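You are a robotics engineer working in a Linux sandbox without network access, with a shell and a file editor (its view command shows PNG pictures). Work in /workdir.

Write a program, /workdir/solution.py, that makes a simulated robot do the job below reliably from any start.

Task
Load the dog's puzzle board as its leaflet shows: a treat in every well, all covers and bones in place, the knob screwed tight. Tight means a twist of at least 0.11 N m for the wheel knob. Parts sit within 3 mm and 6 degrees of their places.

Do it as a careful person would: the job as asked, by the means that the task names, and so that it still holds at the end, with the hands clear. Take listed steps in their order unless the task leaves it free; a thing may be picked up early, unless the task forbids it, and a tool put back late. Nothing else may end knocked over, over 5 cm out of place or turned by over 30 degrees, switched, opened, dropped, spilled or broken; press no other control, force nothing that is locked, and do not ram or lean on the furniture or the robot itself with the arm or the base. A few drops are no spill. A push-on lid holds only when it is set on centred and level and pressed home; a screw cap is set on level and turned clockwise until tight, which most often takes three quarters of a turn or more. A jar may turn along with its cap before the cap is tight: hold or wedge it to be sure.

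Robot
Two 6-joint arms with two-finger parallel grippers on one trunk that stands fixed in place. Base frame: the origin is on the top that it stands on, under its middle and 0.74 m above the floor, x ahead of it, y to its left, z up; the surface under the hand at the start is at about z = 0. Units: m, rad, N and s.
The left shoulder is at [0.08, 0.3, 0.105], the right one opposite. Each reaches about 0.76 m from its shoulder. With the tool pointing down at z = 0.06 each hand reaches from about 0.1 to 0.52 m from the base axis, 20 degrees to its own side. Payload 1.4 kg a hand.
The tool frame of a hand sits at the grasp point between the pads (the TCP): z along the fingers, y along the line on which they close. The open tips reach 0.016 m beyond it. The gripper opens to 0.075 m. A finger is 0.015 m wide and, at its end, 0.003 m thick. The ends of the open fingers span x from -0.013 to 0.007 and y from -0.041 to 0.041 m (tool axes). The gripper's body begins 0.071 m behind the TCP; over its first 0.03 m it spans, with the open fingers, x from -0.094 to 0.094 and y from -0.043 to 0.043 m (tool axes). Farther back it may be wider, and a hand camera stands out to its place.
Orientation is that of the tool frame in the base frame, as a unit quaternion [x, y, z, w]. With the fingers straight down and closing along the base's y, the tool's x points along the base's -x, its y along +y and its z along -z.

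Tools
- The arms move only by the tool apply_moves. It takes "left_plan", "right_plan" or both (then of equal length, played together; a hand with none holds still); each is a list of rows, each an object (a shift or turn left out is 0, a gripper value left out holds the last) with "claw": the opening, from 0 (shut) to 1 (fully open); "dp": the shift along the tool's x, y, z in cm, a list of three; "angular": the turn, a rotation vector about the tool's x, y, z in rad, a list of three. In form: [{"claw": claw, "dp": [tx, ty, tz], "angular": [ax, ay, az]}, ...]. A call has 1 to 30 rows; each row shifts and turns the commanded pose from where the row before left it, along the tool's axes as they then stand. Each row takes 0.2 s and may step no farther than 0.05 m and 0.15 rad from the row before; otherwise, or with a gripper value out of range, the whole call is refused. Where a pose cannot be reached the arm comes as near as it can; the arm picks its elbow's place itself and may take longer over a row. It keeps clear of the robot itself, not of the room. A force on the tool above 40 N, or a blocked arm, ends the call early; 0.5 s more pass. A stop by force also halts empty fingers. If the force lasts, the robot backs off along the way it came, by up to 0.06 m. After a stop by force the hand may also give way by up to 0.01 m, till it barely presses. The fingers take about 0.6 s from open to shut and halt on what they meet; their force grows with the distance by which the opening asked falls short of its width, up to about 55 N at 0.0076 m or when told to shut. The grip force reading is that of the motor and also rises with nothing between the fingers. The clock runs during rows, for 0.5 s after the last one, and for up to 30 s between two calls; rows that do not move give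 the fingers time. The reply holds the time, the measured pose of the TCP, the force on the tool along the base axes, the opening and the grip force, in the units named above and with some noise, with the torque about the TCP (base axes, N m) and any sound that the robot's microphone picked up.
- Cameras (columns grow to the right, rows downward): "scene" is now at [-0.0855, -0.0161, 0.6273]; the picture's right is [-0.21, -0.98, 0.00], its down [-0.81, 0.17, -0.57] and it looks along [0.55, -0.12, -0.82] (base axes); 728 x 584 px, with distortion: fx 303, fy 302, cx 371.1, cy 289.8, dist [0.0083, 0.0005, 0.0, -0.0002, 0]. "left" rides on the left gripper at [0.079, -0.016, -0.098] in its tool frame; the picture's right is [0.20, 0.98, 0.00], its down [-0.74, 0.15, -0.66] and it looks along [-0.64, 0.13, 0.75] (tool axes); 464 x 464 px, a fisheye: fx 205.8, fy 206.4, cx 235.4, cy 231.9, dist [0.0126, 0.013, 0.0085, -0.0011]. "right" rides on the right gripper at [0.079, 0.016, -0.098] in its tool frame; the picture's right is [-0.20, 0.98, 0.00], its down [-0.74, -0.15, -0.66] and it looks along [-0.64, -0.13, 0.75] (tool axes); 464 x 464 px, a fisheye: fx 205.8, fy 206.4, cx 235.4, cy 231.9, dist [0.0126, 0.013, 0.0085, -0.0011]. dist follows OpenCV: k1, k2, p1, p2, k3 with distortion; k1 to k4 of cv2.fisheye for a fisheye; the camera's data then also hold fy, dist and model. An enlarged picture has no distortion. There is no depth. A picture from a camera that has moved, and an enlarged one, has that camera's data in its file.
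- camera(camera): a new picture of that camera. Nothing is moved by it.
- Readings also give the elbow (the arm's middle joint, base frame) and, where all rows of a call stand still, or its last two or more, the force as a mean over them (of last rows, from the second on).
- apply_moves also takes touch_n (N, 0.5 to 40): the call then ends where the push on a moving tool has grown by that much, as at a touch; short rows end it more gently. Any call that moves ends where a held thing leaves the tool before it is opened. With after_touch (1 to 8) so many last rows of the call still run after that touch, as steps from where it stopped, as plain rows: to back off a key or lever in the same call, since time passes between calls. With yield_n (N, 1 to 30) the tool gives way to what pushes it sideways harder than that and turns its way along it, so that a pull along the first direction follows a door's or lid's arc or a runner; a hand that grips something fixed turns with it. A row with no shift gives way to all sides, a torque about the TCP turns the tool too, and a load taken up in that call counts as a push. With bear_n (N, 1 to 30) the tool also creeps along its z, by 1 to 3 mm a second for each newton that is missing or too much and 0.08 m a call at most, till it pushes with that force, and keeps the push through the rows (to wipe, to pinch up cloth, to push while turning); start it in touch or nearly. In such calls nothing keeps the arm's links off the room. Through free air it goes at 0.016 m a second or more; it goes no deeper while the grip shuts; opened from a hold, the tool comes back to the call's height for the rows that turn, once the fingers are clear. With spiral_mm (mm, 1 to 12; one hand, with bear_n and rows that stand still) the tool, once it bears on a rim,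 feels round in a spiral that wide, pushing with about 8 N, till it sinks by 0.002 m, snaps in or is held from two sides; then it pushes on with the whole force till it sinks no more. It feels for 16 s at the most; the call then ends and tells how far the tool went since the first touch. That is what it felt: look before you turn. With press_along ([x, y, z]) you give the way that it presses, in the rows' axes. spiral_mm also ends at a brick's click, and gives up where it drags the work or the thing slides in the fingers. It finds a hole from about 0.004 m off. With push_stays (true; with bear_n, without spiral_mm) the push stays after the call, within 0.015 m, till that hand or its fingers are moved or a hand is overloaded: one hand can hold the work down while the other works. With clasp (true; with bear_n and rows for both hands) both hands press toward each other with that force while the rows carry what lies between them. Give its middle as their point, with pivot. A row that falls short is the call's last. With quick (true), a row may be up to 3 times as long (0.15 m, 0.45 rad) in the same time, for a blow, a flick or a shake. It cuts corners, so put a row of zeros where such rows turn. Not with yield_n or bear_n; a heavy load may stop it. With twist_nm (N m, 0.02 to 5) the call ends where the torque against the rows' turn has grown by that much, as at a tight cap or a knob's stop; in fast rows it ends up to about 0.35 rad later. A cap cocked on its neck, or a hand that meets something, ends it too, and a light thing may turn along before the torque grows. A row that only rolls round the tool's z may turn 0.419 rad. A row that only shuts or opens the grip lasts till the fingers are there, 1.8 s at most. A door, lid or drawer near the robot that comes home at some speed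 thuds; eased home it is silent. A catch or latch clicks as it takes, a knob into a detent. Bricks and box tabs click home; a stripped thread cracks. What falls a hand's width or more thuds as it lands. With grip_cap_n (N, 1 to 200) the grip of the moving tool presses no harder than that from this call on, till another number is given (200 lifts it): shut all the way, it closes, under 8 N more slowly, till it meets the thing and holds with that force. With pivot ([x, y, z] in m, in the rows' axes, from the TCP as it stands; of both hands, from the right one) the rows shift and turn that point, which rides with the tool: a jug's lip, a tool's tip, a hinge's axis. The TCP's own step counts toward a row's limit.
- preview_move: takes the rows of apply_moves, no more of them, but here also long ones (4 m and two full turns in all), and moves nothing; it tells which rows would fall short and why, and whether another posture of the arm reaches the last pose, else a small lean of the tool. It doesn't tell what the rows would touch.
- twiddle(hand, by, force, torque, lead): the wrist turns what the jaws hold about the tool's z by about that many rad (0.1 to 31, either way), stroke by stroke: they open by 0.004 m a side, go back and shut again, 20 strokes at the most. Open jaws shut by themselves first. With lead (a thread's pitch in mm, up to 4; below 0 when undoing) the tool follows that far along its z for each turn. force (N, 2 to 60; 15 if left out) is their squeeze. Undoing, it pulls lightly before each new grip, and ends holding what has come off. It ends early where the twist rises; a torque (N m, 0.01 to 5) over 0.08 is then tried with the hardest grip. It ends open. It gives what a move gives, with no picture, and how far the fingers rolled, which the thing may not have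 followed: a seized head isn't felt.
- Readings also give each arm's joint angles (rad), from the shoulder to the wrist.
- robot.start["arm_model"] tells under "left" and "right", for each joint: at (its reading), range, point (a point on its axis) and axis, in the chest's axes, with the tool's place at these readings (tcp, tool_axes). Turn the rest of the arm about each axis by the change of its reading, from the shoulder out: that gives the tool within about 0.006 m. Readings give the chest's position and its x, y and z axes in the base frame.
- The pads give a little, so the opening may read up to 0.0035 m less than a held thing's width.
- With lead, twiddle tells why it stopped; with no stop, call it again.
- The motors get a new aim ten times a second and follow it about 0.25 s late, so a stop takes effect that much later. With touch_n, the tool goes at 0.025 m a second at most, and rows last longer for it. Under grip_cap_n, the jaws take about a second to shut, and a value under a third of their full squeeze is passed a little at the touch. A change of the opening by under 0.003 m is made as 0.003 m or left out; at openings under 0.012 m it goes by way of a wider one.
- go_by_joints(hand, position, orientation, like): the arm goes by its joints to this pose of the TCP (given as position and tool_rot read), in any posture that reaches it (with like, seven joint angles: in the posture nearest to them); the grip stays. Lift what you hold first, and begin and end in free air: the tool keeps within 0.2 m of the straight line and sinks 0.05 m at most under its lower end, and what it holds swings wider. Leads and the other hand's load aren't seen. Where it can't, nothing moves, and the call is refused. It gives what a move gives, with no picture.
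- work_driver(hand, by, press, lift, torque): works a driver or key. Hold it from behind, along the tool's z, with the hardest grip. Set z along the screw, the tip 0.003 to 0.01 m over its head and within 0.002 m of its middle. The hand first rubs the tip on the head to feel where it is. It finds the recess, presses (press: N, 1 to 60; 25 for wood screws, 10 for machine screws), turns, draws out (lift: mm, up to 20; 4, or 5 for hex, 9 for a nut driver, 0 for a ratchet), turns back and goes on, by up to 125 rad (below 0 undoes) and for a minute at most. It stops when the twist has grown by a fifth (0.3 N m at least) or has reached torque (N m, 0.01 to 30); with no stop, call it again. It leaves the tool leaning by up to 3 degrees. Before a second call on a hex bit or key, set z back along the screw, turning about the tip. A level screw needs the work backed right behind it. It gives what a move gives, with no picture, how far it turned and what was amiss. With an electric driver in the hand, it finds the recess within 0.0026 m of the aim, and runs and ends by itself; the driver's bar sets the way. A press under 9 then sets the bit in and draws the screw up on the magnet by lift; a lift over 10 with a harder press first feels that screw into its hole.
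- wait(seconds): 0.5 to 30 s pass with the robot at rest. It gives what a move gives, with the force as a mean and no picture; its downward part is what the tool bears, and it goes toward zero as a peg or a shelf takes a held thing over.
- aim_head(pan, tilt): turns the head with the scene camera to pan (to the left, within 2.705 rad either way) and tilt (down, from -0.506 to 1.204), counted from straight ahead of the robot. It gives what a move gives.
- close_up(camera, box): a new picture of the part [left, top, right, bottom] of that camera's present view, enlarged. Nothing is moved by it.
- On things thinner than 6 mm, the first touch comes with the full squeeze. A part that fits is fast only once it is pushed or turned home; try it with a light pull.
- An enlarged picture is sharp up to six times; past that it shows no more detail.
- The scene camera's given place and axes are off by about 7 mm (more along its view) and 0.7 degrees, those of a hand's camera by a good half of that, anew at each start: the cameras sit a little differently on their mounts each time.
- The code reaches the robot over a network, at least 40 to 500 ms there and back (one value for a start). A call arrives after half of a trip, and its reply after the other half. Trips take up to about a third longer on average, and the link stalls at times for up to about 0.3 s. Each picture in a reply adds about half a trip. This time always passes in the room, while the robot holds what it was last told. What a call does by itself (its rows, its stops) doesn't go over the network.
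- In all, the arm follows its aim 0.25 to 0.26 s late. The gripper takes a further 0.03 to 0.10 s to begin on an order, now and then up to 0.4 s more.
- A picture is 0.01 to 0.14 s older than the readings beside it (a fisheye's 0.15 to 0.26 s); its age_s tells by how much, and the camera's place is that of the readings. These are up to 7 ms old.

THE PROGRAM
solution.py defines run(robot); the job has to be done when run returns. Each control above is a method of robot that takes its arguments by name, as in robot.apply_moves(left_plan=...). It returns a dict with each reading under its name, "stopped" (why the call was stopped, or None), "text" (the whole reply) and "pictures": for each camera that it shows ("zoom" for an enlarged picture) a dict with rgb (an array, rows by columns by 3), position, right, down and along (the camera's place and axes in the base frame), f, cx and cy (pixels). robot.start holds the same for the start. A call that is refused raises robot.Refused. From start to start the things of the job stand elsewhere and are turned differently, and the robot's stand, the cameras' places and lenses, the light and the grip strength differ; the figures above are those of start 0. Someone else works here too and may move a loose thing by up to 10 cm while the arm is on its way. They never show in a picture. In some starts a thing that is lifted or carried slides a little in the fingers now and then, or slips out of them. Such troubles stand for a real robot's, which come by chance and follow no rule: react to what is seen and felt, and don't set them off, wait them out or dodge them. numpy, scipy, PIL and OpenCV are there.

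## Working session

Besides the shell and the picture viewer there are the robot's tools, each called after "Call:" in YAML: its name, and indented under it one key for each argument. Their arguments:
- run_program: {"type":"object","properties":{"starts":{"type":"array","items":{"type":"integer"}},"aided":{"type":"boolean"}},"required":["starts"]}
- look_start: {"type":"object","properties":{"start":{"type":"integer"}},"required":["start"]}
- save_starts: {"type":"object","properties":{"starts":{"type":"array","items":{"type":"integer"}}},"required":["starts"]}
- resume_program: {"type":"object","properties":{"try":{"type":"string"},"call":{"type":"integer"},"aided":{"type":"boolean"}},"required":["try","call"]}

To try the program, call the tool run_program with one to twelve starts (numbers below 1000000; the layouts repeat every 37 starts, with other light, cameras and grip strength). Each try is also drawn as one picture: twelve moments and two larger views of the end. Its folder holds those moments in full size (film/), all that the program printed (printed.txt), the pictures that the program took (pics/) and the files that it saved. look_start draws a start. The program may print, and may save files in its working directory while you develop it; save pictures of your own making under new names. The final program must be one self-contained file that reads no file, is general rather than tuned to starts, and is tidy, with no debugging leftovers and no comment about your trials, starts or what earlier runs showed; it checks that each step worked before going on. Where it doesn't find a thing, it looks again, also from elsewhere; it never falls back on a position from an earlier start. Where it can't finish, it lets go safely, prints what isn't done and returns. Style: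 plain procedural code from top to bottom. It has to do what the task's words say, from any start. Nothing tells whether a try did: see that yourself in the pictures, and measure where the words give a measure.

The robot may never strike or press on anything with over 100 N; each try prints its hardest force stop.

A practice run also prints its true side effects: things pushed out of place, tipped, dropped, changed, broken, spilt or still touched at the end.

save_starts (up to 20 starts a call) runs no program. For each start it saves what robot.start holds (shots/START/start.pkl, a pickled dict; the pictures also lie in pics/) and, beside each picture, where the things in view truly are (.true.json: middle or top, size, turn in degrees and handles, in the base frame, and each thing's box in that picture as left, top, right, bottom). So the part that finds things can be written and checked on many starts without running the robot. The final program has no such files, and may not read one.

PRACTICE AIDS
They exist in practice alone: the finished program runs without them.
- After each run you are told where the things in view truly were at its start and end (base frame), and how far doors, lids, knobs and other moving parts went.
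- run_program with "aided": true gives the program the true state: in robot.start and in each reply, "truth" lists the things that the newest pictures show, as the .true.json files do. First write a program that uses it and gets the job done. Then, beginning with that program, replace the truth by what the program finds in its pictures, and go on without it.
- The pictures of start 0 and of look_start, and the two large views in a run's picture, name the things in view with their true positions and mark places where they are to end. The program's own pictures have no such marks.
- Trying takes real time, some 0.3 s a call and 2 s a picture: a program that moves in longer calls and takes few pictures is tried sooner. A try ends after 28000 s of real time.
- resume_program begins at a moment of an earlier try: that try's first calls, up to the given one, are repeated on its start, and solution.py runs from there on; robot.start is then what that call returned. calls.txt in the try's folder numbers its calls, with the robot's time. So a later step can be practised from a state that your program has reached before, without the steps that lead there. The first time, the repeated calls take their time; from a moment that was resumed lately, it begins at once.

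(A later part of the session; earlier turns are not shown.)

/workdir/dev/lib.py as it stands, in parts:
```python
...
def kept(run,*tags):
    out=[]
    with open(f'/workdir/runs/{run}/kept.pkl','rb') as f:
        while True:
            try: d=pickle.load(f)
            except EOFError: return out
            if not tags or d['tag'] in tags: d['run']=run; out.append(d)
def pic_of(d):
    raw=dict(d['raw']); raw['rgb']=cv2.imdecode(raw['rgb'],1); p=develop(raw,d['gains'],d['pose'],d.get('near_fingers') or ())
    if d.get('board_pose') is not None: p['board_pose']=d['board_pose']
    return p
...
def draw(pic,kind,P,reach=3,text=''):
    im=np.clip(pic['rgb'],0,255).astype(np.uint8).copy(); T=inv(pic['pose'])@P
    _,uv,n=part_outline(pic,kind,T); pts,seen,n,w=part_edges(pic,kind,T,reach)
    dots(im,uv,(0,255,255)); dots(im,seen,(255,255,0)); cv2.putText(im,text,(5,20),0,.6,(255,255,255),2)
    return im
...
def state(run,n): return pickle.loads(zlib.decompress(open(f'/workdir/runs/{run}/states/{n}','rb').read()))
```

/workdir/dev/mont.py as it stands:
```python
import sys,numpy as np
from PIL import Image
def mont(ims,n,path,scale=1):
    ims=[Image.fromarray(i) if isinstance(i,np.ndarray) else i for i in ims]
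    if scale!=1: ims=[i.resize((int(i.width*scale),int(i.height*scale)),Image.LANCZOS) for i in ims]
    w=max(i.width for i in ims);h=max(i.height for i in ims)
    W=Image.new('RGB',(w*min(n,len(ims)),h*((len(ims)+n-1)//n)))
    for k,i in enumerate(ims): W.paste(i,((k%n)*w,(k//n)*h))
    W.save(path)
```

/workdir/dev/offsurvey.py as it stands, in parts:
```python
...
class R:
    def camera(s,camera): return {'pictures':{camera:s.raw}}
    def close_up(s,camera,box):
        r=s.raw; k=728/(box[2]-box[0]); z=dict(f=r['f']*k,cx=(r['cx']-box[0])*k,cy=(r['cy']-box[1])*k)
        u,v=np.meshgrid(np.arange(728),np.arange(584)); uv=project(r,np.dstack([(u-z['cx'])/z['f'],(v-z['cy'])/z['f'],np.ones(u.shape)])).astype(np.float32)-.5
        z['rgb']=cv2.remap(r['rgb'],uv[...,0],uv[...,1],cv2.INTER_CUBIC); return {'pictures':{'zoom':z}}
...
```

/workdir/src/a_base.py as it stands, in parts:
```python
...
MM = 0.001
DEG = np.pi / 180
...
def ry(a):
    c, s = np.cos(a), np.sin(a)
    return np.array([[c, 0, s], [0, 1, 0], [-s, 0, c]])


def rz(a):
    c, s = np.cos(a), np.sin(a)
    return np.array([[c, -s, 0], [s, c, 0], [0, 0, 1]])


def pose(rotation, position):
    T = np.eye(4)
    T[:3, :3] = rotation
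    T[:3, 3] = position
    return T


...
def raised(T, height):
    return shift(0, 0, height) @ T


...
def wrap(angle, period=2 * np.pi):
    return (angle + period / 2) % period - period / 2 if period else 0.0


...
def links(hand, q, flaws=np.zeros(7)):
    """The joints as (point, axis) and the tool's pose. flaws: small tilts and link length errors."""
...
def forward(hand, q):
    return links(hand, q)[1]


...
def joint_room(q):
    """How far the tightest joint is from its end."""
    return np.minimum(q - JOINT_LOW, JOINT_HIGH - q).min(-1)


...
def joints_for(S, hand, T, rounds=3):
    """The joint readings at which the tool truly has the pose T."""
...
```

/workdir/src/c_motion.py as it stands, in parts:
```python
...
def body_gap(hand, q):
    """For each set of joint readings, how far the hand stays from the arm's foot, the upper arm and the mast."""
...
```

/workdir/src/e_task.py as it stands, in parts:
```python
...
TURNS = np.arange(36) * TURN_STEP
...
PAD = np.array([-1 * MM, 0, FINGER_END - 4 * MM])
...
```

Call:
run_program:
  starts: [0,3,13]
  aided: true

```text
start 0: the program ran to its end; ended at 927 s after 695 calls; force stops 0; side effects: none; picture: runs/021_start0/film.png
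truly, at the start (base frame, m): puzzle board middle [0.36, -0.04, 0.033], turned -90.0 degrees; dog treat middle [0.381, 0.206, 0.01], turned -89.0 degrees; dog treat middle [0.428, 0.235, 0.01], turned -66.0 degrees; dog treat middle [0.427, 0.29, 0.01], turned -43.0 degrees; dog treat middle [0.379, 0.316, 0.01], turned -20.0 degrees; dog treat middle [0.332, 0.288, 0.01], turned 3.0 degrees; dog treat middle [0.333, 0.233, 0.01], turned 26.0 degrees; dog treat middle [0.38, 0.261, 0.01], turned 49.0 degrees; puzzle wheel middle [0.487, -0.388, 0.011], turned -97.0 degrees; hiding cup middle [0.445, -0.269, 0.021], turned 136.0 degrees; hiding cup middle [0.508, 0.014, 0.021], turned -22.0 degrees; puzzle slider middle [0.34, -0.298, 0.014], turned 112.0 degrees; locking bone middle [0.224, -0.284, 0.011], turned -40.0 degrees; puzzle slider middle [0.516, -0.09, 0.014], turned -35.0 degrees; locking bone middle [0.332, -0.423, 0.011], turned 83.0 degrees; wheel knob middle [0.127, -0.138, 0.011], turned -36.0 degrees
truly, at the end (base frame, m): puzzle board middle [0.36, -0.04, 0.033], turned -90.0 degrees; dog treat middle [0.381, 0.206, 0.01], turned -89.0 degrees; dog treat middle [0.428, 0.235, 0.01], turned -66.0 degrees; dog treat middle [0.427, 0.29, 0.01], turned -43.0 degrees; dog treat middle [0.379, 0.316, 0.01], turned -20.0 degrees; dog treat middle [0.332, 0.288, 0.01], turned 3.0 degrees; dog treat middle [0.301, 0.054, 0.044], turned -63.0 degrees; dog treat middle [0.38, 0.261, 0.01], turned 49.0 degrees; puzzle wheel middle [0.487, -0.388, 0.011], turned -97.0 degrees; hiding cup middle [0.208, -0.201, 0.021], turned 58.0 degrees; hiding cup middle [0.508, 0.014, 0.021], turned -22.0 degrees; puzzle slider middle [0.141, -0.137, 0.013], turned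 -63.0 degrees; locking bone middle [0.21, -0.011, 0.011], turned 88.0 degrees; puzzle slider middle [0.516, -0.09, 0.014], turned -35.0 degrees; locking bone middle [0.195, 0.162, 0.011], turned -87.0 degrees; wheel knob middle [0.174, 0.115, 0.011], turned -108.0 degrees

start 3: the program ran to its end; ended at 541 s after 380 calls; force stops 0; side effects: none; picture: runs/021_start3/film.png
truly, at the start (base frame, m): puzzle board middle [0.275, -0.045, 0.033], turned 0.0 degrees; dog treat middle [0.352, 0.241, 0.01], turned -105.0 degrees; dog treat middle [0.405, 0.255, 0.01], turned -82.0 degrees; dog treat middle [0.419, 0.309, 0.01], turned -59.0 degrees; dog treat middle [0.379, 0.347, 0.01], turned -36.0 degrees; dog treat middle [0.326, 0.333, 0.01], turned -13.0 degrees; dog treat middle [0.312, 0.28, 0.01], turned 10.0 degrees; dog treat middle [0.366, 0.294, 0.01], turned 33.0 degrees; puzzle wheel middle [0.489, -0.422, 0.011], turned 82.0 degrees; hiding cup middle [0.531, 0.295, 0.021], turned 108.0 degrees; hiding cup middle [0.286, 0.128, 0.021], turned 179.0 degrees; puzzle slider middle [0.251, -0.481, 0.014], turned -146.0 degrees; locking bone middle [0.291, -0.399, 0.011], turned -180.0 degrees; puzzle slider middle [0.285, -0.28, 0.014], turned -94.0 degrees; locking bone middle [0.195, -0.375, 0.011], turned 171.0 degrees; wheel knob middle [0.267, -0.197, 0.011], turned 4.0 degrees
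truly, at the end (base frame, m): puzzle board middle [0.275, -0.045, 0.033], turned 0.0 degrees; dog treat middle [0.352, 0.241, 0.01], turned -105.0 degrees; dog treat middle [0.405, 0.255, 0.01], turned -82.0 degrees; dog treat middle [0.419, 0.309, 0.01], turned -59.0 degrees; dog treat middle [0.379, 0.347, 0.01], turned -36.0 degrees; dog treat middle [0.326, 0.333, 0.01], turned -13.0 degrees; dog treat middle [0.312, 0.28, 0.01], turned 10.0 degrees; dog treat middle [0.366, 0.294, 0.01], turned 33.0 degrees; puzzle wheel middle [0.489, -0.422, 0.011], turned 82.0 degrees; hiding cup middle [0.476, -0.014, 0.021], turned 44.0 degrees; hiding cup middle [0.208, 0.102, 0.021], turned -176.0 degrees; locking bone middle [0.043, 0.162, 0.02], turned 23.0 degrees; puzzle slider middle [0.285, -0.28, 0.014], turned -94.0 degrees; locking bone middle [0.195, -0.375, 0.011], turned 171.0 degrees; wheel knob middle [0.267, -0.197, 0.011], turned 4.0 degrees; treat tray middle [0.366, 0.294, 0.005], turned -105.0 degrees

start 13: the program ran to its end; ended at 880 s after 641 calls; force stops 1, the hardest at 40 N; side effects: none; picture: runs/021_start13/film.png
truly, at the start (base frame, m): puzzle board middle [0.195, -0.016, 0.033], turned 104.0 degrees; dog treat middle [0.462, 0.333, 0.01], turned -64.0 degrees; dog treat middle [0.493, 0.379, 0.01], turned -41.0 degrees; dog treat middle [0.469, 0.428, 0.01], turned -18.0 degrees; dog treat middle [0.415, 0.432, 0.01], turned 5.0 degrees; dog treat middle [0.384, 0.387, 0.01], turned 28.0 degrees; dog treat middle [0.408, 0.337, 0.01], turned 51.0 degrees; dog treat middle [0.439, 0.383, 0.01], turned 74.0 degrees; puzzle wheel middle [0.511, -0.317, 0.011], turned -66.0 degrees; hiding cup middle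 [0.464, 0.172, 0.021], turned -74.0 degrees; hiding cup middle [0.245, 0.231, 0.021], turned 11.0 degrees; puzzle slider middle [0.424, 0.076, 0.014], turned 102.0 degrees; locking bone middle [0.241, -0.245, 0.011], turned -72.0 degrees; puzzle slider middle [0.401, -0.122, 0.014], turned -125.0 degrees; locking bone middle [0.513, 0.082, 0.011], turned 124.0 degrees; wheel knob middle [0.368, 0.006, 0.011], turned 49.0 degrees
truly, at the end (base frame, m): puzzle board middle [0.195, -0.016, 0.033], turned 104.0 degrees; dog treat middle [0.462, 0.333, 0.01], turned -64.0 degrees; dog treat middle [0.493, 0.379, 0.01], turned -41.0 degrees; dog treat middle [0.469, 0.428, 0.01], turned -18.0 degrees; dog treat middle [0.415, 0.432, 0.01], turned 5.0 degrees; dog treat middle [0.384, 0.387, 0.01], turned 28.0 degrees; dog treat middle [0.208, -0.03, 0.043], turned 121.0 degrees; dog treat middle [0.439, 0.383, 0.01], turned 74.0 degrees; puzzle wheel middle [0.511, -0.317, 0.011], turned -66.0 degrees; hiding cup middle [0.464, 0.172, 0.021], turned -74.0 degrees; hiding cup middle [0.348, -0.055, 0.021], turned 51.0 degrees; puzzle slider middle [0.359, 0.1, 0.014], turned 3.0 degrees; locking bone middle [0.248, 0.227, 0.011], turned 70.0 degrees; puzzle slider middle [0.323, 0.039, 0.014], turned -58.0 degrees; locking bone middle [0.513, 0.082, 0.011], turned 124.0 degrees; wheel knob middle [0.365, -0.114, 0.011], turned -140.0 degrees
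```

```bash
cd /workdir; for s in 0 3 13; do echo == $s; sed -n '/^EXP/,$p' runs/021_start$s/log.txt | grep "^EXP\|^TIP\|STATE\|stand up\|  plan\|MOVED\|NO GRIP\|BLOCKED\|STOPPED\|LOST\|UNFIN\|gripped\|TEXT" | sed 's/  */ /g' | cut -c1-110; done
```

```text
== 0
EXP cup time 144.4 call 91
TIP cup right 35.0 0.0 0.33
 gripped 38.4 12.6
 stand up cup 0.0 at [153.97 -46.87 37.91] lean 81.07 tilt 46.0
STATE ['cup on its side', 'cup'] missing 0
 plan cup on its side right 3.37 tilt 35.0 turn 180.0 from [136.58 -36.99 -1.74] via False
 gripped 40.5 14.7
 stand up cup on its side 2.06 at [153.97 -46.87 35.76] lean 17.21 tilt 46.0
STATE ['cup', 'cup'] missing 0
EXP bone time 239.1 call 159
TIP bone right -35.0 180.0 0.62
 gripped 50.4 16.6
 stand up bone 0.0 at [145.34 31.92 30.99] lean 81.14 tilt 46.0
STATE ['bone', 'bone on its side'] missing 0
 plan bone on its side left 1.92 tilt 35.0 turn -0.0 from [150.17 46.07 0.26] via False
 gripped 50.4 16.8
 stand up bone on its side 0.56 at [210. 9.33 24.72] lean 9.0 tilt 46.0
STATE ['bone', 'bone'] missing 0
EXP slider time 326.8 call 224
TIP slider right -35.0 180.0 0.84
 gripped 16.1 16.1
 stand up slider 0.0 at [145.34 51.92 32.57] lean 81.39 tilt 46.0
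STATE ['slider', 'slider on its side'] missing 0
 plan slider on its side right 12.47 tilt 35.0 turn 180.0 from [151.18 66.46 3. ] via False
 gripped 45.5 16.5
 stand up slider on its side 12.51 at [ 193.97 -166.87 25.8 ] lean 39.74 tilt 46.0
STATE ['slider', 'slider'] missing 0
EXP knob time 418.5 call 293
TIP knob left 35.0 0.0 0.33
 gripped 30.6 16.5
 stand up knob 0.0 at [153.97 106.87 27.67] lean 81.43 tilt 46.0
STATE ['knob'] missing 0
EXP treat time 465.5 call 328
TIP treat left 35.0 0.0 0.33
 gripped 20.5 4.6
 stand up treat 0.0 at [285.15 59.96 57.12] lean 80.96 tilt 46.0
STATE ['treat', 'treat', 'treat', 'treat', 'treat', 'treat', 'treat'] missing 0
EXP bone time 510.1 call 361
TIP bone right 35.0 270.0 1.83
 gripped 38.0 16.0
 stand up bone 0.0 at [222.06 160. 53.41] lean 80.89 tilt 46.0
 BLOCKED [ -2.52 0.82 -11.34] [1.4, -1.8, 0.0] [66.56]
STATE ['bone', 'bone'] missing 0
EXP slider time 559.7 call 397
TIP slider left 29.0 90.0 2.33
 gripped 16.1 16.1
 stand up slider 0.0 at [ 142.06 -140. 39.26] lean 74.95 tilt 46.0
STATE ['slider', 'slider on its end'] missing 0
 plan slider on its end left 16.06 tilt 35.0 turn 180.0 from [ 146.66 -138.69 1.86] via False
 gripped 39.8 16.4
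 stand up slider on its end 14.71 at [ 202.06 -160. 30.82] lean 46.03 tilt 46.0
 BLOCKED [ -0.68 0.72 -54.13] [0.1, -2.0, 3.4] [49.19]
STATE ['slider', 'slider on its end'] missing 0
 plan slider on its end left 16.06 tilt 35.0 turn 180.0 from [ 135.29 -135.98 2.02] via False
STATE ['slider', 'slider on its end'] missing 0
 plan slider on its end left 16.06 tilt 35.0 turn 180.0 from [ 135.3 -135.99 1.99] via False
STATE ['slider', 'slider on its end'] missing 0
 plan slider on its end left 16.06 tilt 35.0 turn 180.0 from [ 135.3 -135.99 1.99] via False
STATE ['slider', 'slider on its end'] missing 0
 plan slider on its end left 16.06 tilt 35.0 turn 180.0 from [ 135.29 -135.98 2.02] via False
EXP knob time 765.7 call 562
TIP knob left 35.0 240.0 0.33
 MOVED knob [-2.23 -2.17 -1.5 ]
STATE ['knob'] missing 0
EXP cup time 790.9 call 603
TIP cup left 35.0 10.0 0.33
 gripped 38.9 12.5
 stand up cup 2.0 at [206.53 233.98 40.12] lean 74.95 tilt 40.0
TIP cup on its side left 29.0 0.0 3.34
STATE ['cup on its side', 'cup'] missing 0
 plan cup on its side right 3.37 tilt 35.0 turn 180.0 from [202.53 250.35 -3.37] via False
 gripped 40.0 13.8
 stand up cup on its side 2.1 at [ 213.97 -186.87 36.34] lean 17.37 tilt 46.0
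STATE ['cup', 'cup'] missing 0
== 3
EXP cup time 172.1 call 95
TIP cup left 35.0 0.0 0.33
 gripped 39.7 13.0
 stand up cup 0.0 at [196.87 103.97 37.53] lean 80.7 tilt 46.0
STATE ['cup on its side', 'cup'] missing 0
 plan cup on its side left 3.37 tilt 35.0 turn -0.0 from [194.25 100.28 -1.57] via False
 gripped 42.1 12.7
 stand up cup on its side 1.97 at [200.67 100. 33.18] lean 16.86 tilt 46.0
STATE ['cup', 'cup'] missing 0
EXP bone time 270.3 call 160
TIP bone right 35.0 0.0 5.54
 gripped 50.4 16.0
 stand up bone 0.0 at [142.06 160. 32.64] lean 81.33 tilt 46.0
 BLOCKED [ -1.2 0.63 -52.68] [0.2, -1.5, 2.7] [40.43]
STATE ['bone', 'bone on its side'] missing 0
 plan bone on its side right 4.58 tilt 23.0 turn 180.0 from [ 38.67 160.38 -0.27] via False
 MOVED bone on its side [1.41 1.34 1.81]
STATE [] missing 2
EXP slider time 351.6 call 251
EXP knob time 351.6 call 251
EXP treat time 351.6 call 251
TIP impossible treat
STATE ['treat', 'treat', 'treat'] missing 4
EXP bone time 351.6 call 275
EXP slider time 351.6 call 275
EXP knob time 351.6 call 275
EXP cup time 351.6 call 275
TIP cup left 35.0 80.0 0.33
 gripped 39.0 12.9
 stand up cup 8.6 at [470. 67.94 37.44] lean 81.09 tilt 46.0
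TIP impossible cup on its side
STATE ['cup on its side'] missing 1
 plan cup on its side left 8.92 tilt 35.0 turn 180.0 from [467.3 51.72 1.06] via False
 gripped 40.5 14.6
 stand up cup on its side 6.82 at [485.07 -2.85 40.56] lean 29.98 tilt 33.0
STATE ['cup'] missing 1
== 13
EXP cup time 147.8 call 92
TIP cup left 35.0 20.0 0.33
 gripped 38.3 12.3
 stand up cup 0.0 at [293.97 126.87 36.85] lean 80.98 tilt 46.0
STATE ['cup on its side', 'cup'] missing 0
 plan cup on its side left 3.37 tilt 35.0 turn 180.0 from [293.23 107.02 -0.93] via False
 gripped 40.3 14.2
 stand up cup on its side 1.98 at [293.97 146.87 36.31] lean 16.88 tilt 46.0
STATE ['cup', 'cup'] missing 0
EXP bone time 239.0 call 159
TIP bone right -35.0 180.0 0.33
 gripped 50.5 16.9
 stand up bone 0.0 at [314.66 51.92 31.94] lean 81.05 tilt 46.0
STATE ['bone', 'bone on its side'] missing 0
 plan bone on its side left 2.5 tilt 29.0 turn 180.0 from [311.73 63.99 0.28] via False
 gripped 50.5 17.0
 stand up bone on its side 1.53 at [250. 227.94 27.35] lean 14.85 tilt 46.0
 STOPPED apply_moves 319.8 stopped in row 6 (left hand): the force on the tool passed its limit at 40 N (the r
STATE ['bone', 'bone'] missing 0
EXP slider time 331.7 call 227
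TIP slider right 35.0 0.0 0.33
 gripped 15.9 17.2
 stand up slider 0.0 at [313.97 53.13 33.82] lean 81.25 tilt 46.0
STATE ['slider', 'slider on its side'] missing 0
 plan slider on its side right 12.47 tilt 35.0 turn -0.0 from [309.91 67.57 3.91] via False
 gripped 45.5 16.5
 stand up slider on its side 11.0 at [314.66 31.92 24.15] lean 39.8 tilt 46.0
STATE ['slider', 'slider'] missing 0
EXP knob time 424.3 call 295
TIP knob right 35.0 100.0 0.33
 gripped 31.0 16.8
 stand up knob 0.0 at [333.97 -46.87 28.53] lean 80.87 tilt 46.0
STATE ['knob'] missing 0
EXP treat time 473.0 call 330
TIP treat left 35.0 0.0 0.33
 gripped 20.3 4.0
 stand up treat 0.0 at [206.2 -25.41 56.79] lean 80.89 tilt 46.0
STATE ['treat', 'treat', 'treat', 'treat', 'treat', 'treat', 'treat on its side'] missing 0
 plan treat on its side right 1.92 tilt 35.0 turn 180.0 from [195.39 -33.44 32.03] via False
 MOVED treat on its side [3.28 0.52 6.16]
STATE ['treat', 'treat', 'treat', 'treat', 'treat', 'treat', 'treat'] missing 0
EXP bone time 537.0 call 385
TIP bone left -29.0 270.0 4.43
 BLOCKED [ -0.94 1.98 -11.66] [3.6, -0.2, 8.1] [54.53]
 gripped 18.0 16.7
 NO GRIP bone
STATE ['bone', 'bone'] missing 0
EXP slider time 572.2 call 416
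TIP slider left 35.0 270.0 0.33
 gripped 15.7 16.6
 stand up slider 0.0 at [ 353.97 -133.13 37.6 ] lean 80.78 tilt 46.0
STATE ['slider', 'slider on its end'] missing 0
 plan slider on its end left 16.06 tilt 35.0 turn -0.0 from [ 344.23 -143.2 1.94] via False
 gripped 39.7 17.3
 stand up slider on its end 14.87 at [350. 109.33 28.34] lean 46.27 tilt 46.0
STATE ['slider', 'slider'] missing 0
EXP knob time 659.5 call 480
TIP knob left 35.0 230.0 0.33
 gripped 29.6 17.0
 stand up knob 0.0 at [393.97 -73.13 28.43] lean 81.1 tilt 46.0
TIP knob on its side left -35.0 180.0 0.33
 gripped 29.3 17.1
 stand up knob on its side 1.06 at [ 354.66 -111.92 23.2 ] lean 171.22 tilt 46.0
STATE ['knob'] missing 0
EXP cup time 759.7 call 551
TIP cup left 35.0 50.0 0.33
 gripped 38.6 14.3
 stand up cup 0.0 at [413.97 -73.13 37.1 ] lean 80.92 tilt 46.0
TIP cup on its side right 35.0 0.0 0.33
STATE ['cup on its side', 'cup'] missing 0
 plan cup on its side left 3.37 tilt 35.0 turn -0.0 from [399.61 -90.91 0.37] via False
 gripped 38.0 10.5
 stand up cup on its side 1.96 at [334.66 -51.92 35.69] lean 16.78 tilt 46.0
STATE ['cup', 'cup'] missing 0
```

```bash
cd /workdir && show(){ awk "/$2/{c++} c>=$3" runs/$1/log.txt | grep -v "\[ spot\|\[ near\|spot .* scene" | sed 's/  */ /g' | cut -c1-150 | head -$4; }; echo S0; show 021_start0 "plan slider on its end" 1 42; echo; echo S3; show 021_start3 "EXP bone" 1 50;  echo; echo S13; show 021_start13 "plan bone on its side" 1 24
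```

```text
S0
 plan slider on its end left 16.06 tilt 35.0 turn 180.0 from [ 146.66 -138.69 1.86] via False
 travel left risk 8.5 height 0.06 in 0.5
 miss [4.51 1.57 3.48] [ 0.5 -0.7 0.44 -0.22 -0.2 0.45]
 spot slider left [ 169.66 -133.69] 0.0 fit 0.15 vs [17.9, 18.4, 13.0, 5.3]
 spot slider on its side left [ 169.66 -133.69] 0.0 fit 0.39 vs [16.0, 4.0, 14.0, 88.4]
 spot slider on its end left [ 169.66 -133.69] 0.0 fit 0.81 vs [12.6, 5.6, 15.2, 92.0]
 near look 0.77 [-1.43 -0.44 -0.13] vs [11.2, 5.1, 15.1, 91.8]
 settle [-0.92 0.04 0.41] [-0.05 -0.23 -0.16]
 gripped 39.8 16.4
 stand up slider on its end 14.71 at [ 202.06 -160. 30.82] lean 46.03 tilt 46.0
 travel left risk 0.0 height 0.1 in 0.0
 miss [ 1.14 0.01 24.4 ] [ 0.08 -1.59 -2.59 3.47 -0.32 0.19]
 settle [ 0.68 -0.72 54.13] [-0.44 0.31 -0.36]
 BLOCKED [ -0.68 0.72 -54.13] [0.1, -2.0, 3.4] [49.19]
 board from head 0.98
 survey board vs [-0.3, 10.8, 0.0, 1.6] tray [370. 270.] 90.0
 walls (np.float64(-0.8), np.float64(0.4600000000000011))
 survey found {'treat': 7, 'wheel': 1, 'knob': 1, 'cup': 2, 'slider': 1, 'bone': 2, 'slider on its end': 1}
STATE ['slider', 'slider on its end'] missing 0
 plan slider on its end left 16.06 tilt 35.0 turn 180.0 from [ 135.29 -135.98 2.02] via False
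 travel left risk 26.01 height 0.06 in 0.5
 miss [1.74 0.09 6.64] [ 0.02 -0.42 -0.92 0.88 -0.54 0.03]
 spot slider left [ 122.29 -148.98] 0.0 fit 0.17 vs [-17.4, 6.4, 11.7, -85.5]
 spot slider on its side left [ 122.29 -148.98] 0.0 fit 0.36 vs [-4.3, -0.5, 14.6, 91.2]
 spot slider on its end left [ 122.29 -148.98] 0.0 fit 0.55 vs [-2.9, 0.6, 15.1, 91.8]
 board from head 0.98
 survey board vs [-0.3, 10.8, 0.0, 1.6] tray [370. 270.] 90.0
 walls (np.float64(-0.8), np.float64(0.4600000000000011))
 survey found {'treat': 7, 'wheel': 1, 'knob': 1, 'cup': 2, 'slider': 1, 'bone': 2, 'slider on its end': 1}
STATE ['slider', 'slider on its end'] missing 0
 plan slider on its end left 16.06 tilt 35.0 turn 180.0 from [ 135.3 -135.99 1.99] via False
 travel left risk 1.48 height 0.06 in 0.0
 miss [-0.47 3. 2.27] [-0.16 -1.19 1.26 -0.5 -0.61 -0.11]
 spot slider left [ 122.3 -148.99] 0.0 fit 0.07 vs [-10.4, 4.9, 12.9, 19.4]
 spot slider on its side left [ 122.3 -148.99] 0.0 fit 0.43 vs [-8.5, -2.3, 11.8, 91.4]
 spot slider on its end left [ 122.3 -148.99] 0.0 fit 0.58 vs [-2.7, 0.8, 15.1, 91.8]
 board from head 0.98
 survey board vs [-0.3, 10.8, 0.0, 1.6] tray [370. 270.] 90.0
 walls (np.float64(-0.8), np.float64(0.4600000000000011))
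 survey found {'treat': 7, 'wheel': 1, 'knob': 1, 'cup': 2, 'slider': 1, 'bone': 2, 'slider on its end': 1}
STATE ['slider', 'slider on its end'] missing 0
 plan slider on its end left 16.06 tilt 35.0 turn 180.0 from [ 135.3 -135.99 1.99] via False

S3
EXP bone time 270.3 call 160
TIP bone right 35.0 0.0 5.54
 travel right risk 18.63 height 0.06 in 0.5
 miss [ 2.21 -2.71 0.31] [-0.2 0.93 -0.65 -0.12 0.04 -0.29]
 spot bone right [ 288.76 -397.17] 0.0 fit 0.98 vs [-1.1, 2.4, -0.3, 0.7]
 near look 0.75 [-0.04 0.85 0.42] vs [-1.1, 3.2, 0.2, 0.8]
 settle [ 0.23 -0.25 -0.7 ] [-0.03 -0.23 -0.02]
 gripped 50.4 16.0
 stand up bone 0.0 at [142.06 160. 32.64] lean 81.33 tilt 46.0
 travel right risk 0.04 height 0.09 in 0.0
 miss [ 1.94 -1.39 22.72] [-0.18 -1.25 -2.82 3.85 0.25 0.2 ]
 settle [ 1.2 -0.63 52.68] [0.07 0.32 0.47]
 BLOCKED [ -1.2 0.63 -52.68] [0.2, -1.5, 2.7] [40.43]
 board from head 0.95
 survey board vs [-2.0, 0.9, 0.0, 0.5] tray [355. 295.] 75.0
 walls (np.float64(-0.8), np.float64(0.45000000000000107))
 survey found {'treat': 7, 'wheel': 1, 'knob': 1, 'cup': 2, 'slider': 2, 'bone': 1, 'bone on its side': 1}
STATE ['bone', 'bone on its side'] missing 0
 plan bone on its side right 4.58 tilt 23.0 turn 180.0 from [ 38.67 160.38 -0.27] via False
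 travel right risk 13.5 height 0.06 in 0.0
 miss [2.04 1.03 3.11] [-0.28 -0.28 -0.2 -0.07 -0.03 -0.24]
 spot bone right [ 51.47 161.98] 0.0 fit 0.28 vs [4.4, 0.0, 2.6, -20.6]
 spot bone on its side right [ 51.47 161.98] 0.0 fit 1.0 vs [-2.9, -0.3, 1.5, -20.5]
 MOVED bone on its side [1.41 1.34 1.81]
 board from head 0.91
 survey board vs [-2.1, 0.9, 0.0, 0.5] tray [650. 705.] 0.0
 walls (np.float64(-0.8), np.float64(0.45000000000000107))
 survey found {'treat': 3, 'wheel': 1, 'knob': 0, 'cup': 1, 'slider': 0, 'bone': 0, 'bone on its side': 1}
 board from head 0.92
 survey board vs [-2.1, 0.9, 0.0, 0.5] tray [650. 705.] 0.0
 walls (np.float64(-0.8), np.float64(0.45000000000000107))
 survey found {'treat': 3, 'wheel': 1, 'knob': 0, 'cup': 1, 'slider': 0, 'bone': 0, 'treat on its side': 1}
STATE [] missing 2
EXP slider time 351.6 call 251
EXP knob time 351.6 call 251
EXP treat time 351.6 call 251
TIP impossible treat
 board from head 0.92
 survey board vs [-2.1, 0.9, 0.0, 0.5] tray [650. 705.] 0.0
 walls (np.float64(-0.8), np.float64(0.45000000000000107))
 survey found {'treat': 3, 'wheel': 1, 'knob': 0, 'cup': 1, 'slider': 0, 'bone': 0}
STATE ['treat', 'treat', 'treat'] missing 4
EXP bone time 351.6 call 275
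EXP slider time 351.6 call 275
EXP knob time 351.6 call 275
EXP cup time 351.6 call 275
TIP cup left 35.0 80.0 0.33
 travel left risk 77.64 height 0.09 in 0.0
 miss [ 1.71 3.03 -0.96] [ 0.56 0.61 -0.99 0.24 0.49 0.6 ]
 spot cup left [522.99 280.47] 0.0 fit 0.95 vs [-6.7, 3.0, -0.3, 0.0]

S13
 plan bone on its side left 2.5 tilt 29.0 turn 180.0 from [311.73 63.99 0.28] via False
 travel left risk 24.01 height 0.06 in 0.5
 miss [ 3.43 -1.36 3.43] [ 0.16 0.19 -0.85 0.18 -0.02 0.11]
 spot bone left [318.93 48.79] 0.0 fit 0.23 vs [4.3, -25.7, 1.0, -32.9]
 spot bone on its side left [318.93 48.79] 0.0 fit 0.96 vs [-10.9, -3.6, 0.4, -1.9]
 spot bone on its end left [318.93 48.79] 0.0 fit 0.12 vs [-31.8, 8.4, 0.3, -100.6]
 near look 0.89 [-0.22 0.31 0.3 ] vs [-11.2, -3.3, 0.7, -2.2]
 settle [ 0.11 -0.71 1.52] [-0.13 0.16 -0.03]
 settle [-0.87 -0.24 -1.35] [ 0.09 -0.14 -0.13]
 settle [-0.28 0.42 -1.25] [ 0.04 -0.24 -0.12]
 gripped 50.5 17.0
 stand up bone on its side 1.53 at [250. 227.94 27.35] lean 14.85 tilt 46.0
 travel left risk 0.0 height 0.14 in 0.0
 miss [ 1.08 -0.21 2.13] [-0.36 -0.22 -0.62 0.59 -0.21 -0.06]
 STOPPED apply_moves 319.8 stopped in row 6 (left hand): the force on the tool passed its limit at 40 N (the readings are from after the stop); the co
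 board from head 0.98
 survey board [183.5 -17.4 33. 102.1] tray [435. 375.] 114.0
 walls (np.float64(-0.8), np.float64(0.545000000000001))
 survey found {'treat': 7, 'wheel': 1, 'knob': 1, 'cup': 2, 'slider': 2, 'bone': 2}
STATE ['bone', 'bone'] missing 0
EXP slider time 331.7 call 227
TIP slider right 35.0 0.0 0.33
 travel right risk 24.98 height 0.06 in 0.5
 miss [-0.79 0.17 1.39] [ 0.18 -0.19 -0.17 0.4 0.26 0.07]
```

```bash
cd /workdir && grep -A1 "STOPPED" runs/021_start13/log.txt | cut -c1-700; grep -n "319.8\|31[5-9]\.[0-9] s" runs/021_start13/calls.txt | cut -c1-200 | head; sed -n '196,215p' runs/021_start3/calls.txt | cut -c1-160; cd dev; python - <<'E'
from lib import *
S=state('021_start13',159); print([(p['kind'],(p['pose'][:2,3]/MM).round()) for p in S['parts'] if p['kind']!='treat'], S['tray'][:2,3], S['board'][:2,3])
E
```

```text
   STOPPED apply_moves 319.8 stopped in row 6 (left hand): the force on the tool passed its limit at 40 N (the readings are from after the stop); the commanded pose is now the measured one
  board from head 0.98
203:203 316.8 s apply_moves
204:204 318.1 s apply_moves
205:205 319.8 s apply_moves
196 342.3 s camera
197 342.8 s close_up
198 345.9 s apply_moves
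199 347.0 s apply_moves
200 348.3 s apply_moves
201 349.3 s apply_moves
202 350.6 s apply_moves
203 351.6 s apply_moves
204 352.0 s camera
205 352.7 s close_up
206 353.6 s camera
207 354.3 s close_up
208 354.9 s close_up
209 355.5 s close_up
210 356.1 s close_up
211 356.7 s close_up
212 357.3 s close_up
213 357.9 s close_up
214 358.5 s close_up
215 359.2 s close_up
[('wheel', array([ 491., -327.])), ('knob', array([359.,  -0.])), ('cup', array([298., 147.])), ('cup', array([460., 163.])), ('slider', array([411.,  67.])), ('slider', array([ 385., -129.])), ('bone', array([506.,  72.])), ('bone', array([ 223., -248.]))] [0.43 0.38] [ 0.18 -0.02]
```

View /workdir/runs/021_start3/film.png

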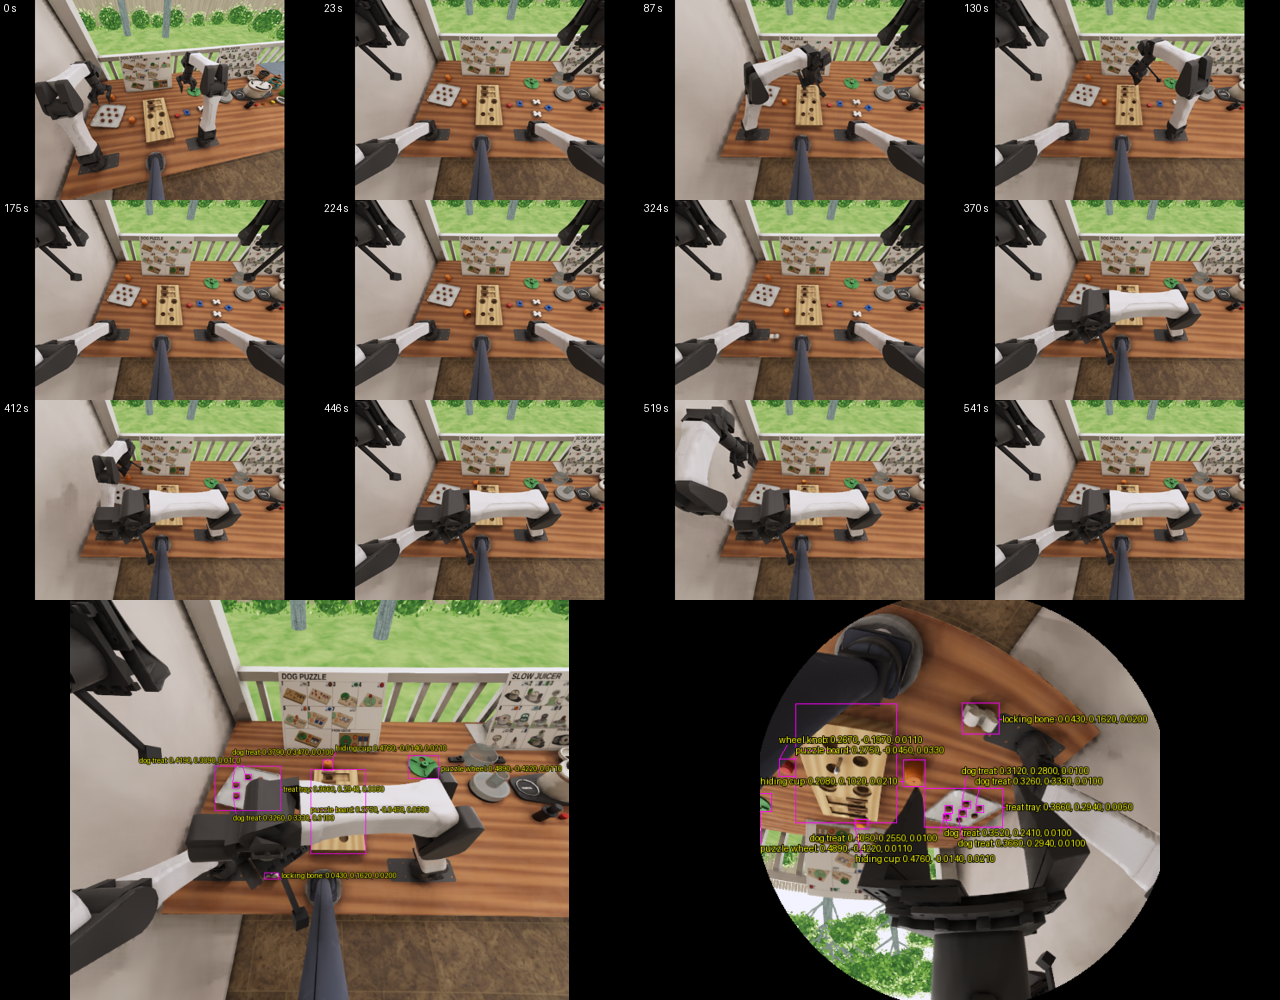

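```bash
cd /workdir/dev && python - <<'E'
from lib import *
def find(run,n,hand,at,tilts=(46,-46)):
    S=state(run,n)
    for tilt in tilts:
        R=ry(np.pi-tilt*DEG)
        for yaw in TURNS[::3]:
            off=rz(yaw)@(-R@PAD); spot=np.array(at)*MM-off
            if abs(wrap(spot[0]-0.15,0.02))<2e-5 and abs(wrap(spot[1],0.02))<2e-5:
                T=pose(rz(yaw)@R,np.array(at)*MM); q=joints_for(S,hand,T); j,_=links(hand,q)
                print(run,'tilt',tilt,'yaw',round(yaw/DEG),'q',q,'room',joint_room(q).round(2),'gap',body_gap(hand,q[None])/MM,'z of joints',[round(p[2]/MM) for p,_ in j], 'read',forward(hand,q)[:3,3]/MM)
                q2=joints_for(S,hand,raised(T,0.054)); print('     +54',q2,[ (p/MM).round() for p,_ in links(hand,q2)[0][2:]])
find('021_start3',160,'right',(142.06,160,32.64))
find('021_start0',397,'left',(202.06,-160,30.82))
print('force'); find('021_start13',159,'left',(250,227.94,27.35))
print('fine')
find('021_start0',397,'left',(142.06,-140,39.26)); find('021_start0',91,'right',(153.97,-46.87,37.91)); find('021_start0',91,'right',(145.34,51.92,32.57)); find('021_start0',91,'right',(222.06,160,53.41)); find('021_start0',91,'left',(210,9.33,24.72))
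E
```

```text
021_start3 tilt -46 yaw 180 q [ 1.71  0.92  1.13  1.21  0.78 -1.34] room 0.32 gap [44.94] z of joints [105, 105, 265, 205, 132, 132] read [142.75 161.66  45.93]
     +54 [ 1.71  0.87  1.01  1.38  0.78 -1.34] [array([ 29., -81., 276.]), array([ -6., 168., 260.]), array([ -4., 159., 186.]), array([ -4., 159., 186.])]
021_start0 tilt -46 yaw 180 q [-1.62  0.87  1.23  0.99 -0.79  1.52] room 0.54 gap [45.89] z of joints [105, 105, 274, 201, 127, 127] read [ 186.83 -174.09   40.28]
     +54 [-1.61  0.81  1.12  1.16 -0.79  1.52] [array([ 51.,  89., 287.]), array([  40., -161.,  255.]), array([  40., -164.,  181.]), array([  40., -164.,  181.])]
force
021_start13 tilt -46 yaw 90 q [ 0.41  0.17  2.46  0.88  0.72 -1.05] room 0.59 gap [46.01] z of joints [105, 105, 365, 180, 111, 111] read [255.22 233.75  26.62]
     +54 [ 0.41  0.01  2.36  1.15  0.72 -1.05] [array([ 81., 309., 369.]), array([277., 394., 235.]), array([252., 383., 166.]), array([252., 383., 166.])]
fine
021_start0 tilt -46 yaw 180 q [-1.75  0.84  1.26  1.14 -0.78  1.33] room 0.4 gap [28.61] z of joints [105, 105, 281, 209, 136, 136] read [ 126.23 -151.87   48.19]
     +54 [-1.75  0.78  1.14  1.31 -0.78  1.33] [array([ 23.,  98., 293.]), array([ -21., -149.,  264.]), array([ -20., -142.,  190.]), array([ -20., -142.,  190.])]
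021_start0 tilt -46 yaw 300 q [ 0.61  0.    2.57  0.49 -0.79  1.69] room 0.37 gap [58.02] z of joints [105, 105, 369, 195, 121, 121] read [155.99 -52.22  35.85]
     +54 [ 0.6  -0.15  2.44  0.78 -0.79  1.69] [array([  43., -311.,  366.]), array([ 228., -185.,  249.]), array([ 232., -182.,  176.]), array([ 232., -182.,  176.])]
021_start0 tilt 46 yaw 60 q [ 1.4  -0.02  2.39  0.03  0.28  0.24] room 0.66 gap [35.58] z of joints [105, 105, 369, 235, 181, 181] read [157.14  44.95  31.59]
     +54 [ 1.39 -0.12  2.25  0.28  0.27  0.24] [array([  58., -312.,  367.]), array([101., -76., 290.]), array([109., -27., 235.]), array([109., -27., 235.])]
021_start0 tilt -46 yaw 180 q [ 1.52  0.84  1.24  1.07  0.81 -1.65] room 0.41 gap [62.16] z of joints [105, 105, 282, 216, 142, 142] read [235.32 154.52  60.19]
     +54 [ 1.52  0.79  1.1   1.25  0.81 -1.65] [array([ 71., -93., 291.]), array([ 85., 158., 271.]), array([ 85., 158., 197.]), array([ 85., 158., 197.])]
021_start0 tilt 46 yaw 270 q [-0.95 -0.09  2.47  0.03  0.46  0.44] room 0.59 gap [93.83] z of joints [105, 105, 368, 232, 178, 178] read [207.35  -6.47  34.69]
     +54 [-0.95 -0.2   2.32  0.29  0.46  0.44] [array([ 41., 326., 364.]), array([181., 131., 288.]), array([210.,  90., 233.]), array([210.,  90., 233.])]
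```

```bash
cd /workdir && cat > solution.py <<'E'
import cv2
def run(robot):
    print(robot.start['text'][:1200])
    for cam in ('scene', 'left'):
        cv2.imwrite(f'look_{cam}.png', robot.camera(camera=cam)['pictures'][cam]['rgb'][..., ::-1])
    z = robot.close_up(camera='scene', box=[80, 170, 320, 380])['pictures']['zoom']
    cv2.imwrite('look_zoom.png', z['rgb'][..., ::-1])
E
```

```text
(no output)
```

Call:
resume_program:
  try: "021_start13"
  call: 205

```text
start 13: the program ran to its end; ended at 321 s after 3 calls; force stops 1, the hardest at 40 N; side effects: dp bone0 is still touched; picture: runs/022_start13/film.png
truly, at the start (base frame, m): puzzle board middle [0.195, -0.016, 0.033], turned 104.0 degrees; dog treat middle [0.462, 0.333, 0.01], turned -64.0 degrees; dog treat middle [0.493, 0.379, 0.01], turned -41.0 degrees; dog treat middle [0.469, 0.428, 0.01], turned -18.0 degrees; dog treat middle [0.415, 0.432, 0.01], turned 5.0 degrees; dog treat middle [0.384, 0.387, 0.01], turned 28.0 degrees; dog treat middle [0.408, 0.337, 0.01], turned 51.0 degrees; dog treat middle [0.439, 0.383, 0.01], turned 74.0 degrees; puzzle wheel middle [0.511, -0.317, 0.011], turned -66.0 degrees; hiding cup middle [0.464, 0.172, 0.021], turned -74.0 degrees; hiding cup middle [0.245, 0.231, 0.021], turned 11.0 degrees; puzzle slider middle [0.424, 0.076, 0.014], turned 102.0 degrees; locking bone middle [0.241, -0.245, 0.011], turned -72.0 degrees; puzzle slider middle [0.401, -0.122, 0.014], turned -125.0 degrees; locking bone middle [0.513, 0.082, 0.011], turned 124.0 degrees; wheel knob middle [0.368, 0.006, 0.011], turned 49.0 degrees
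truly, at the end (base frame, m): puzzle board middle [0.195, -0.016, 0.033], turned 104.0 degrees; dog treat middle [0.462, 0.333, 0.01], turned -64.0 degrees; dog treat middle [0.493, 0.379, 0.01], turned -41.0 degrees; dog treat middle [0.469, 0.428, 0.01], turned -18.0 degrees; dog treat middle [0.415, 0.432, 0.01], turned 5.0 degrees; dog treat middle [0.384, 0.387, 0.01], turned 28.0 degrees; dog treat middle [0.408, 0.337, 0.01], turned 51.0 degrees; dog treat middle [0.439, 0.383, 0.01], turned 74.0 degrees; puzzle wheel middle [0.511, -0.317, 0.011], turned -66.0 degrees; hiding cup middle [0.464, 0.172, 0.021], turned -74.0 degrees; hiding cup middle [0.303, 0.151, 0.021], turned -100.0 degrees; puzzle slider middle [0.424, 0.076, 0.014], turned 102.0 degrees; locking bone middle [0.257, 0.223, 0.02], turned 91.0 degrees; puzzle slider middle [0.401, -0.122, 0.014], turned -125.0 degrees; locking bone middle [0.513, 0.082, 0.011], turned 124.0 degrees; wheel knob middle [0.368, 0.006, 0.011], turned 49.0 degrees
time_s: 319.8
left_position: [0.2557, 0.2329, 0.0301]
left_tool_rot: [0.661, -0.642, 0.274, 0.274]
left_contact_force: [-0.9, -1.3, 0.0]
left_mean force: [-7.08, 5.9, 25.38]
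left_moment: [0.1, -0.03, 0.01]
left_grip_width: 0.0505
left_gripper_force: 16.8
left_joint angles: [-0.405, 0.155, 0.0, 2.459, 0.895, 0.848, 1.056]
left_elbow: [0.116, 0.324, 0.3661]
right_position: [0.2745, -0.3009, 0.4736]
right_tool_rot: [0.0, 0.751, 0.004, 0.66]
right_contact_force: [0.3, 0.7, 0.1]
right_mean force: [0.8, -0.28, 0.8]
right_moment: [0.02, 0.02, -0.02]
right_grip_width: 0.0644
right_gripper_force: 0.0
right_joint angles: [-0.037, -0.604, 0.0, 1.304, 1.002, 1.529, 0.0]
right_elbow: [-0.0699, -0.295, 0.3219]
left joints allow a turn about the tool's z of: [3.491, -0.873]
chest position: [-0.0, 0.0, 0.1051]
chest axes: [[1.0, 0.0, 0.0], [0.0, 1.0, 0.0], [0.0, 0.0, 1.0]]
head pan, tilt: [0.0, 0.998]
stops so far: 1, the hardest at 40 N
stopped in row 6 (left hand): the force on the tool passed its limit at 40 N (the readings are from after the stop); the commanded pose is now the measured one
```

```bash
cd /workdir/dev && python - <<'E'
from lib import *
ims=[]
def add(run,pred,n):
    for d in [d for d in kept(run,'spot','near') if pred(d)][:n]:
        ims.append(draw(pic_of(d),d['kind'],d['T'],3,f"{d['n']} {d['kind']} {d['fit']:.2f}"))
add('021_start0',lambda d:d['kind']=='slider on its end' and d['hand'] and d['time']>600,4)
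add('021_start0',lambda d:'treat' in d['kind'] and d['T'][2,3]>0.02,2)
add('021_start13',lambda d:'treat' in d['kind'] and d['T'][2,3]>0.02 and d['time']<545,4)
add('021_start0',lambda d:'knob' in d['kind'] and d['time']>765 and d['time']<800 ,2)
ims=[cv2.resize(im,(464,464*im.shape[0]//im.shape[1])) for im in ims]
out=np.zeros((464*3,464*4,3),np.uint8)
for k,im in enumerate(ims): out[464*(k//4):464*(k//4)+im.shape[0],464*(k%4):464*(k%4+1)]=im
cv2.imwrite('../pics/show.png',out[...,::-1])
E
cd ..; grep -h "spot \(treat\|knob\)" runs/021_start{0,13}/log.txt | grep "on its\|3[0-9]\.[0-9]* fit" | sed 's/  */ /g' | cut -c1-110 | awk '$0!~/fit 0\.[0-2]/' | head -40
```

```text
 spot treat scene [300. 62.] 33.0 fit 1.0 vs [-5.6, 6.6, 9.0, 0.0]
 spot treat scene [300. 64.] 33.0 fit 1.0 vs [-5.2, 6.7, 8.4, 0.0]
 spot treat scene [300. 62.] 33.0 fit 1.0 vs [-5.6, 6.6, 8.9, 0.0]
 spot treat scene [300. 64.] 33.0 fit 1.0 vs [-5.1, 6.7, 8.4, 0.0]
 spot treat scene [300. 62.] 33.0 fit 1.0 vs [-5.3, 6.7, 8.6, 0.0]
 spot treat scene [300. 64.] 33.0 fit 1.0 vs [-5.2, 6.7, 8.4, 0.0]
 spot treat scene [300. 62.] 33.0 fit 1.0 vs [-5.3, 6.7, 8.6, 0.0]
 spot treat scene [300. 62.] 33.0 fit 1.0 vs [-5.5, 6.7, 8.8, 0.0]
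 spot knob on its side left [165.07 109.28] 0.0 fit 0.3 vs [-0.8, 9.0, -1.2, 37.9]
 spot knob on its head left [165.07 109.28] 0.0 fit 0.72 vs [-5.2, 4.1, 0.1, 0.0]
 spot treat scene [300. 62.] 33.0 fit 1.0 vs [-5.4, 6.7, 8.7, 0.0]
 spot treat scene [300. 62.] 33.0 fit 1.0 vs [-5.5, 6.7, 8.8, 0.0]
 spot treat scene [300. 64.] 33.0 fit 1.0 vs [-5.2, 6.7, 8.4, 0.0]
 spot treat scene [300. 64.] 33.0 fit 1.0 vs [-5.2, 6.7, 8.4, 0.0]
 spot treat scene [300. 62.] 33.0 fit 1.0 vs [-5.6, 6.6, 9.0, 0.0]
 spot treat scene [198. -32.] 33.0 fit 0.81 [195.3 -35.6 36.4 -3. ]
 spot treat on its side scene [198. -32.] 33.0 fit 1.0 [ 195.4 -33.4 32. -149.3]
 spot treat right [202.39 -30.44] 33.0 fit 0.93 [198.7 -32.9 38.2 20.7]
 spot treat scene [198. -32.] 33.0 fit 0.82 [195.1 -35.6 36.8 -2.8]
 spot treat on its side scene [198. -32.] 33.0 fit 1.0 [ 195.4 -33.4 32. -149.3]
 spot treat scene [198. -32.] 33.0 fit 0.99 vs [-12.9, -5.7, 8.6, 0.0]
 spot treat scene [198. -32.] 33.0 fit 0.99 vs [-12.9, -5.7, 8.7, 0.0]
 spot treat scene [198. -32.] 33.0 fit 0.99 vs [-12.9, -5.7, 8.7, 0.0]
 spot knob on its side left [336.77 -67.13] 0.0 fit 0.42 vs [-13.8, -8.0, -0.8, 22.7]
 spot knob on its head left [336.77 -67.13] 0.0 fit 0.73 vs [-13.0, -7.0, 0.1, 0.0]
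 spot treat scene [198. -32.] 33.0 fit 0.99 vs [-13.0, -5.7, 8.8, 0.0]
 spot knob on its side scene [396. -80.] 0.0 fit 0.88 vs [-11.9, -5.8, 5.5, -90.2]
 spot knob on its head scene [396. -80.] 0.0 fit 0.45 vs [-7.3, -4.9, 3.4, 0.0]
 spot knob on its side left [392.06 -78.77] 0.0 fit 0.98 vs [-11.0, -4.9, 7.9, -89.3]
 spot treat scene [198. -32.] 33.0 fit 0.8 vs [-12.7, -5.7, 8.2, 0.0]
 spot treat on its side scene [198. -32.] 33.0 fit 1.0 vs [-12.6, -3.4, 4.0, 89.7]
 spot treat scene [198. -32.] 33.0 fit 0.82 vs [-12.9, -5.7, 8.8, 0.0]
 spot treat on its side scene [198. -32.] 33.0 fit 1.0 vs [-12.6, -3.4, 4.1, 89.7]
 spot treat scene [198. -32.] 33.0 fit 0.99 vs [-12.9, -5.7, 8.7, 0.0]
 spot treat scene [198. -32.] 33.0 fit 0.94 vs [-12.8, -5.7, 8.3, 0.0]
```

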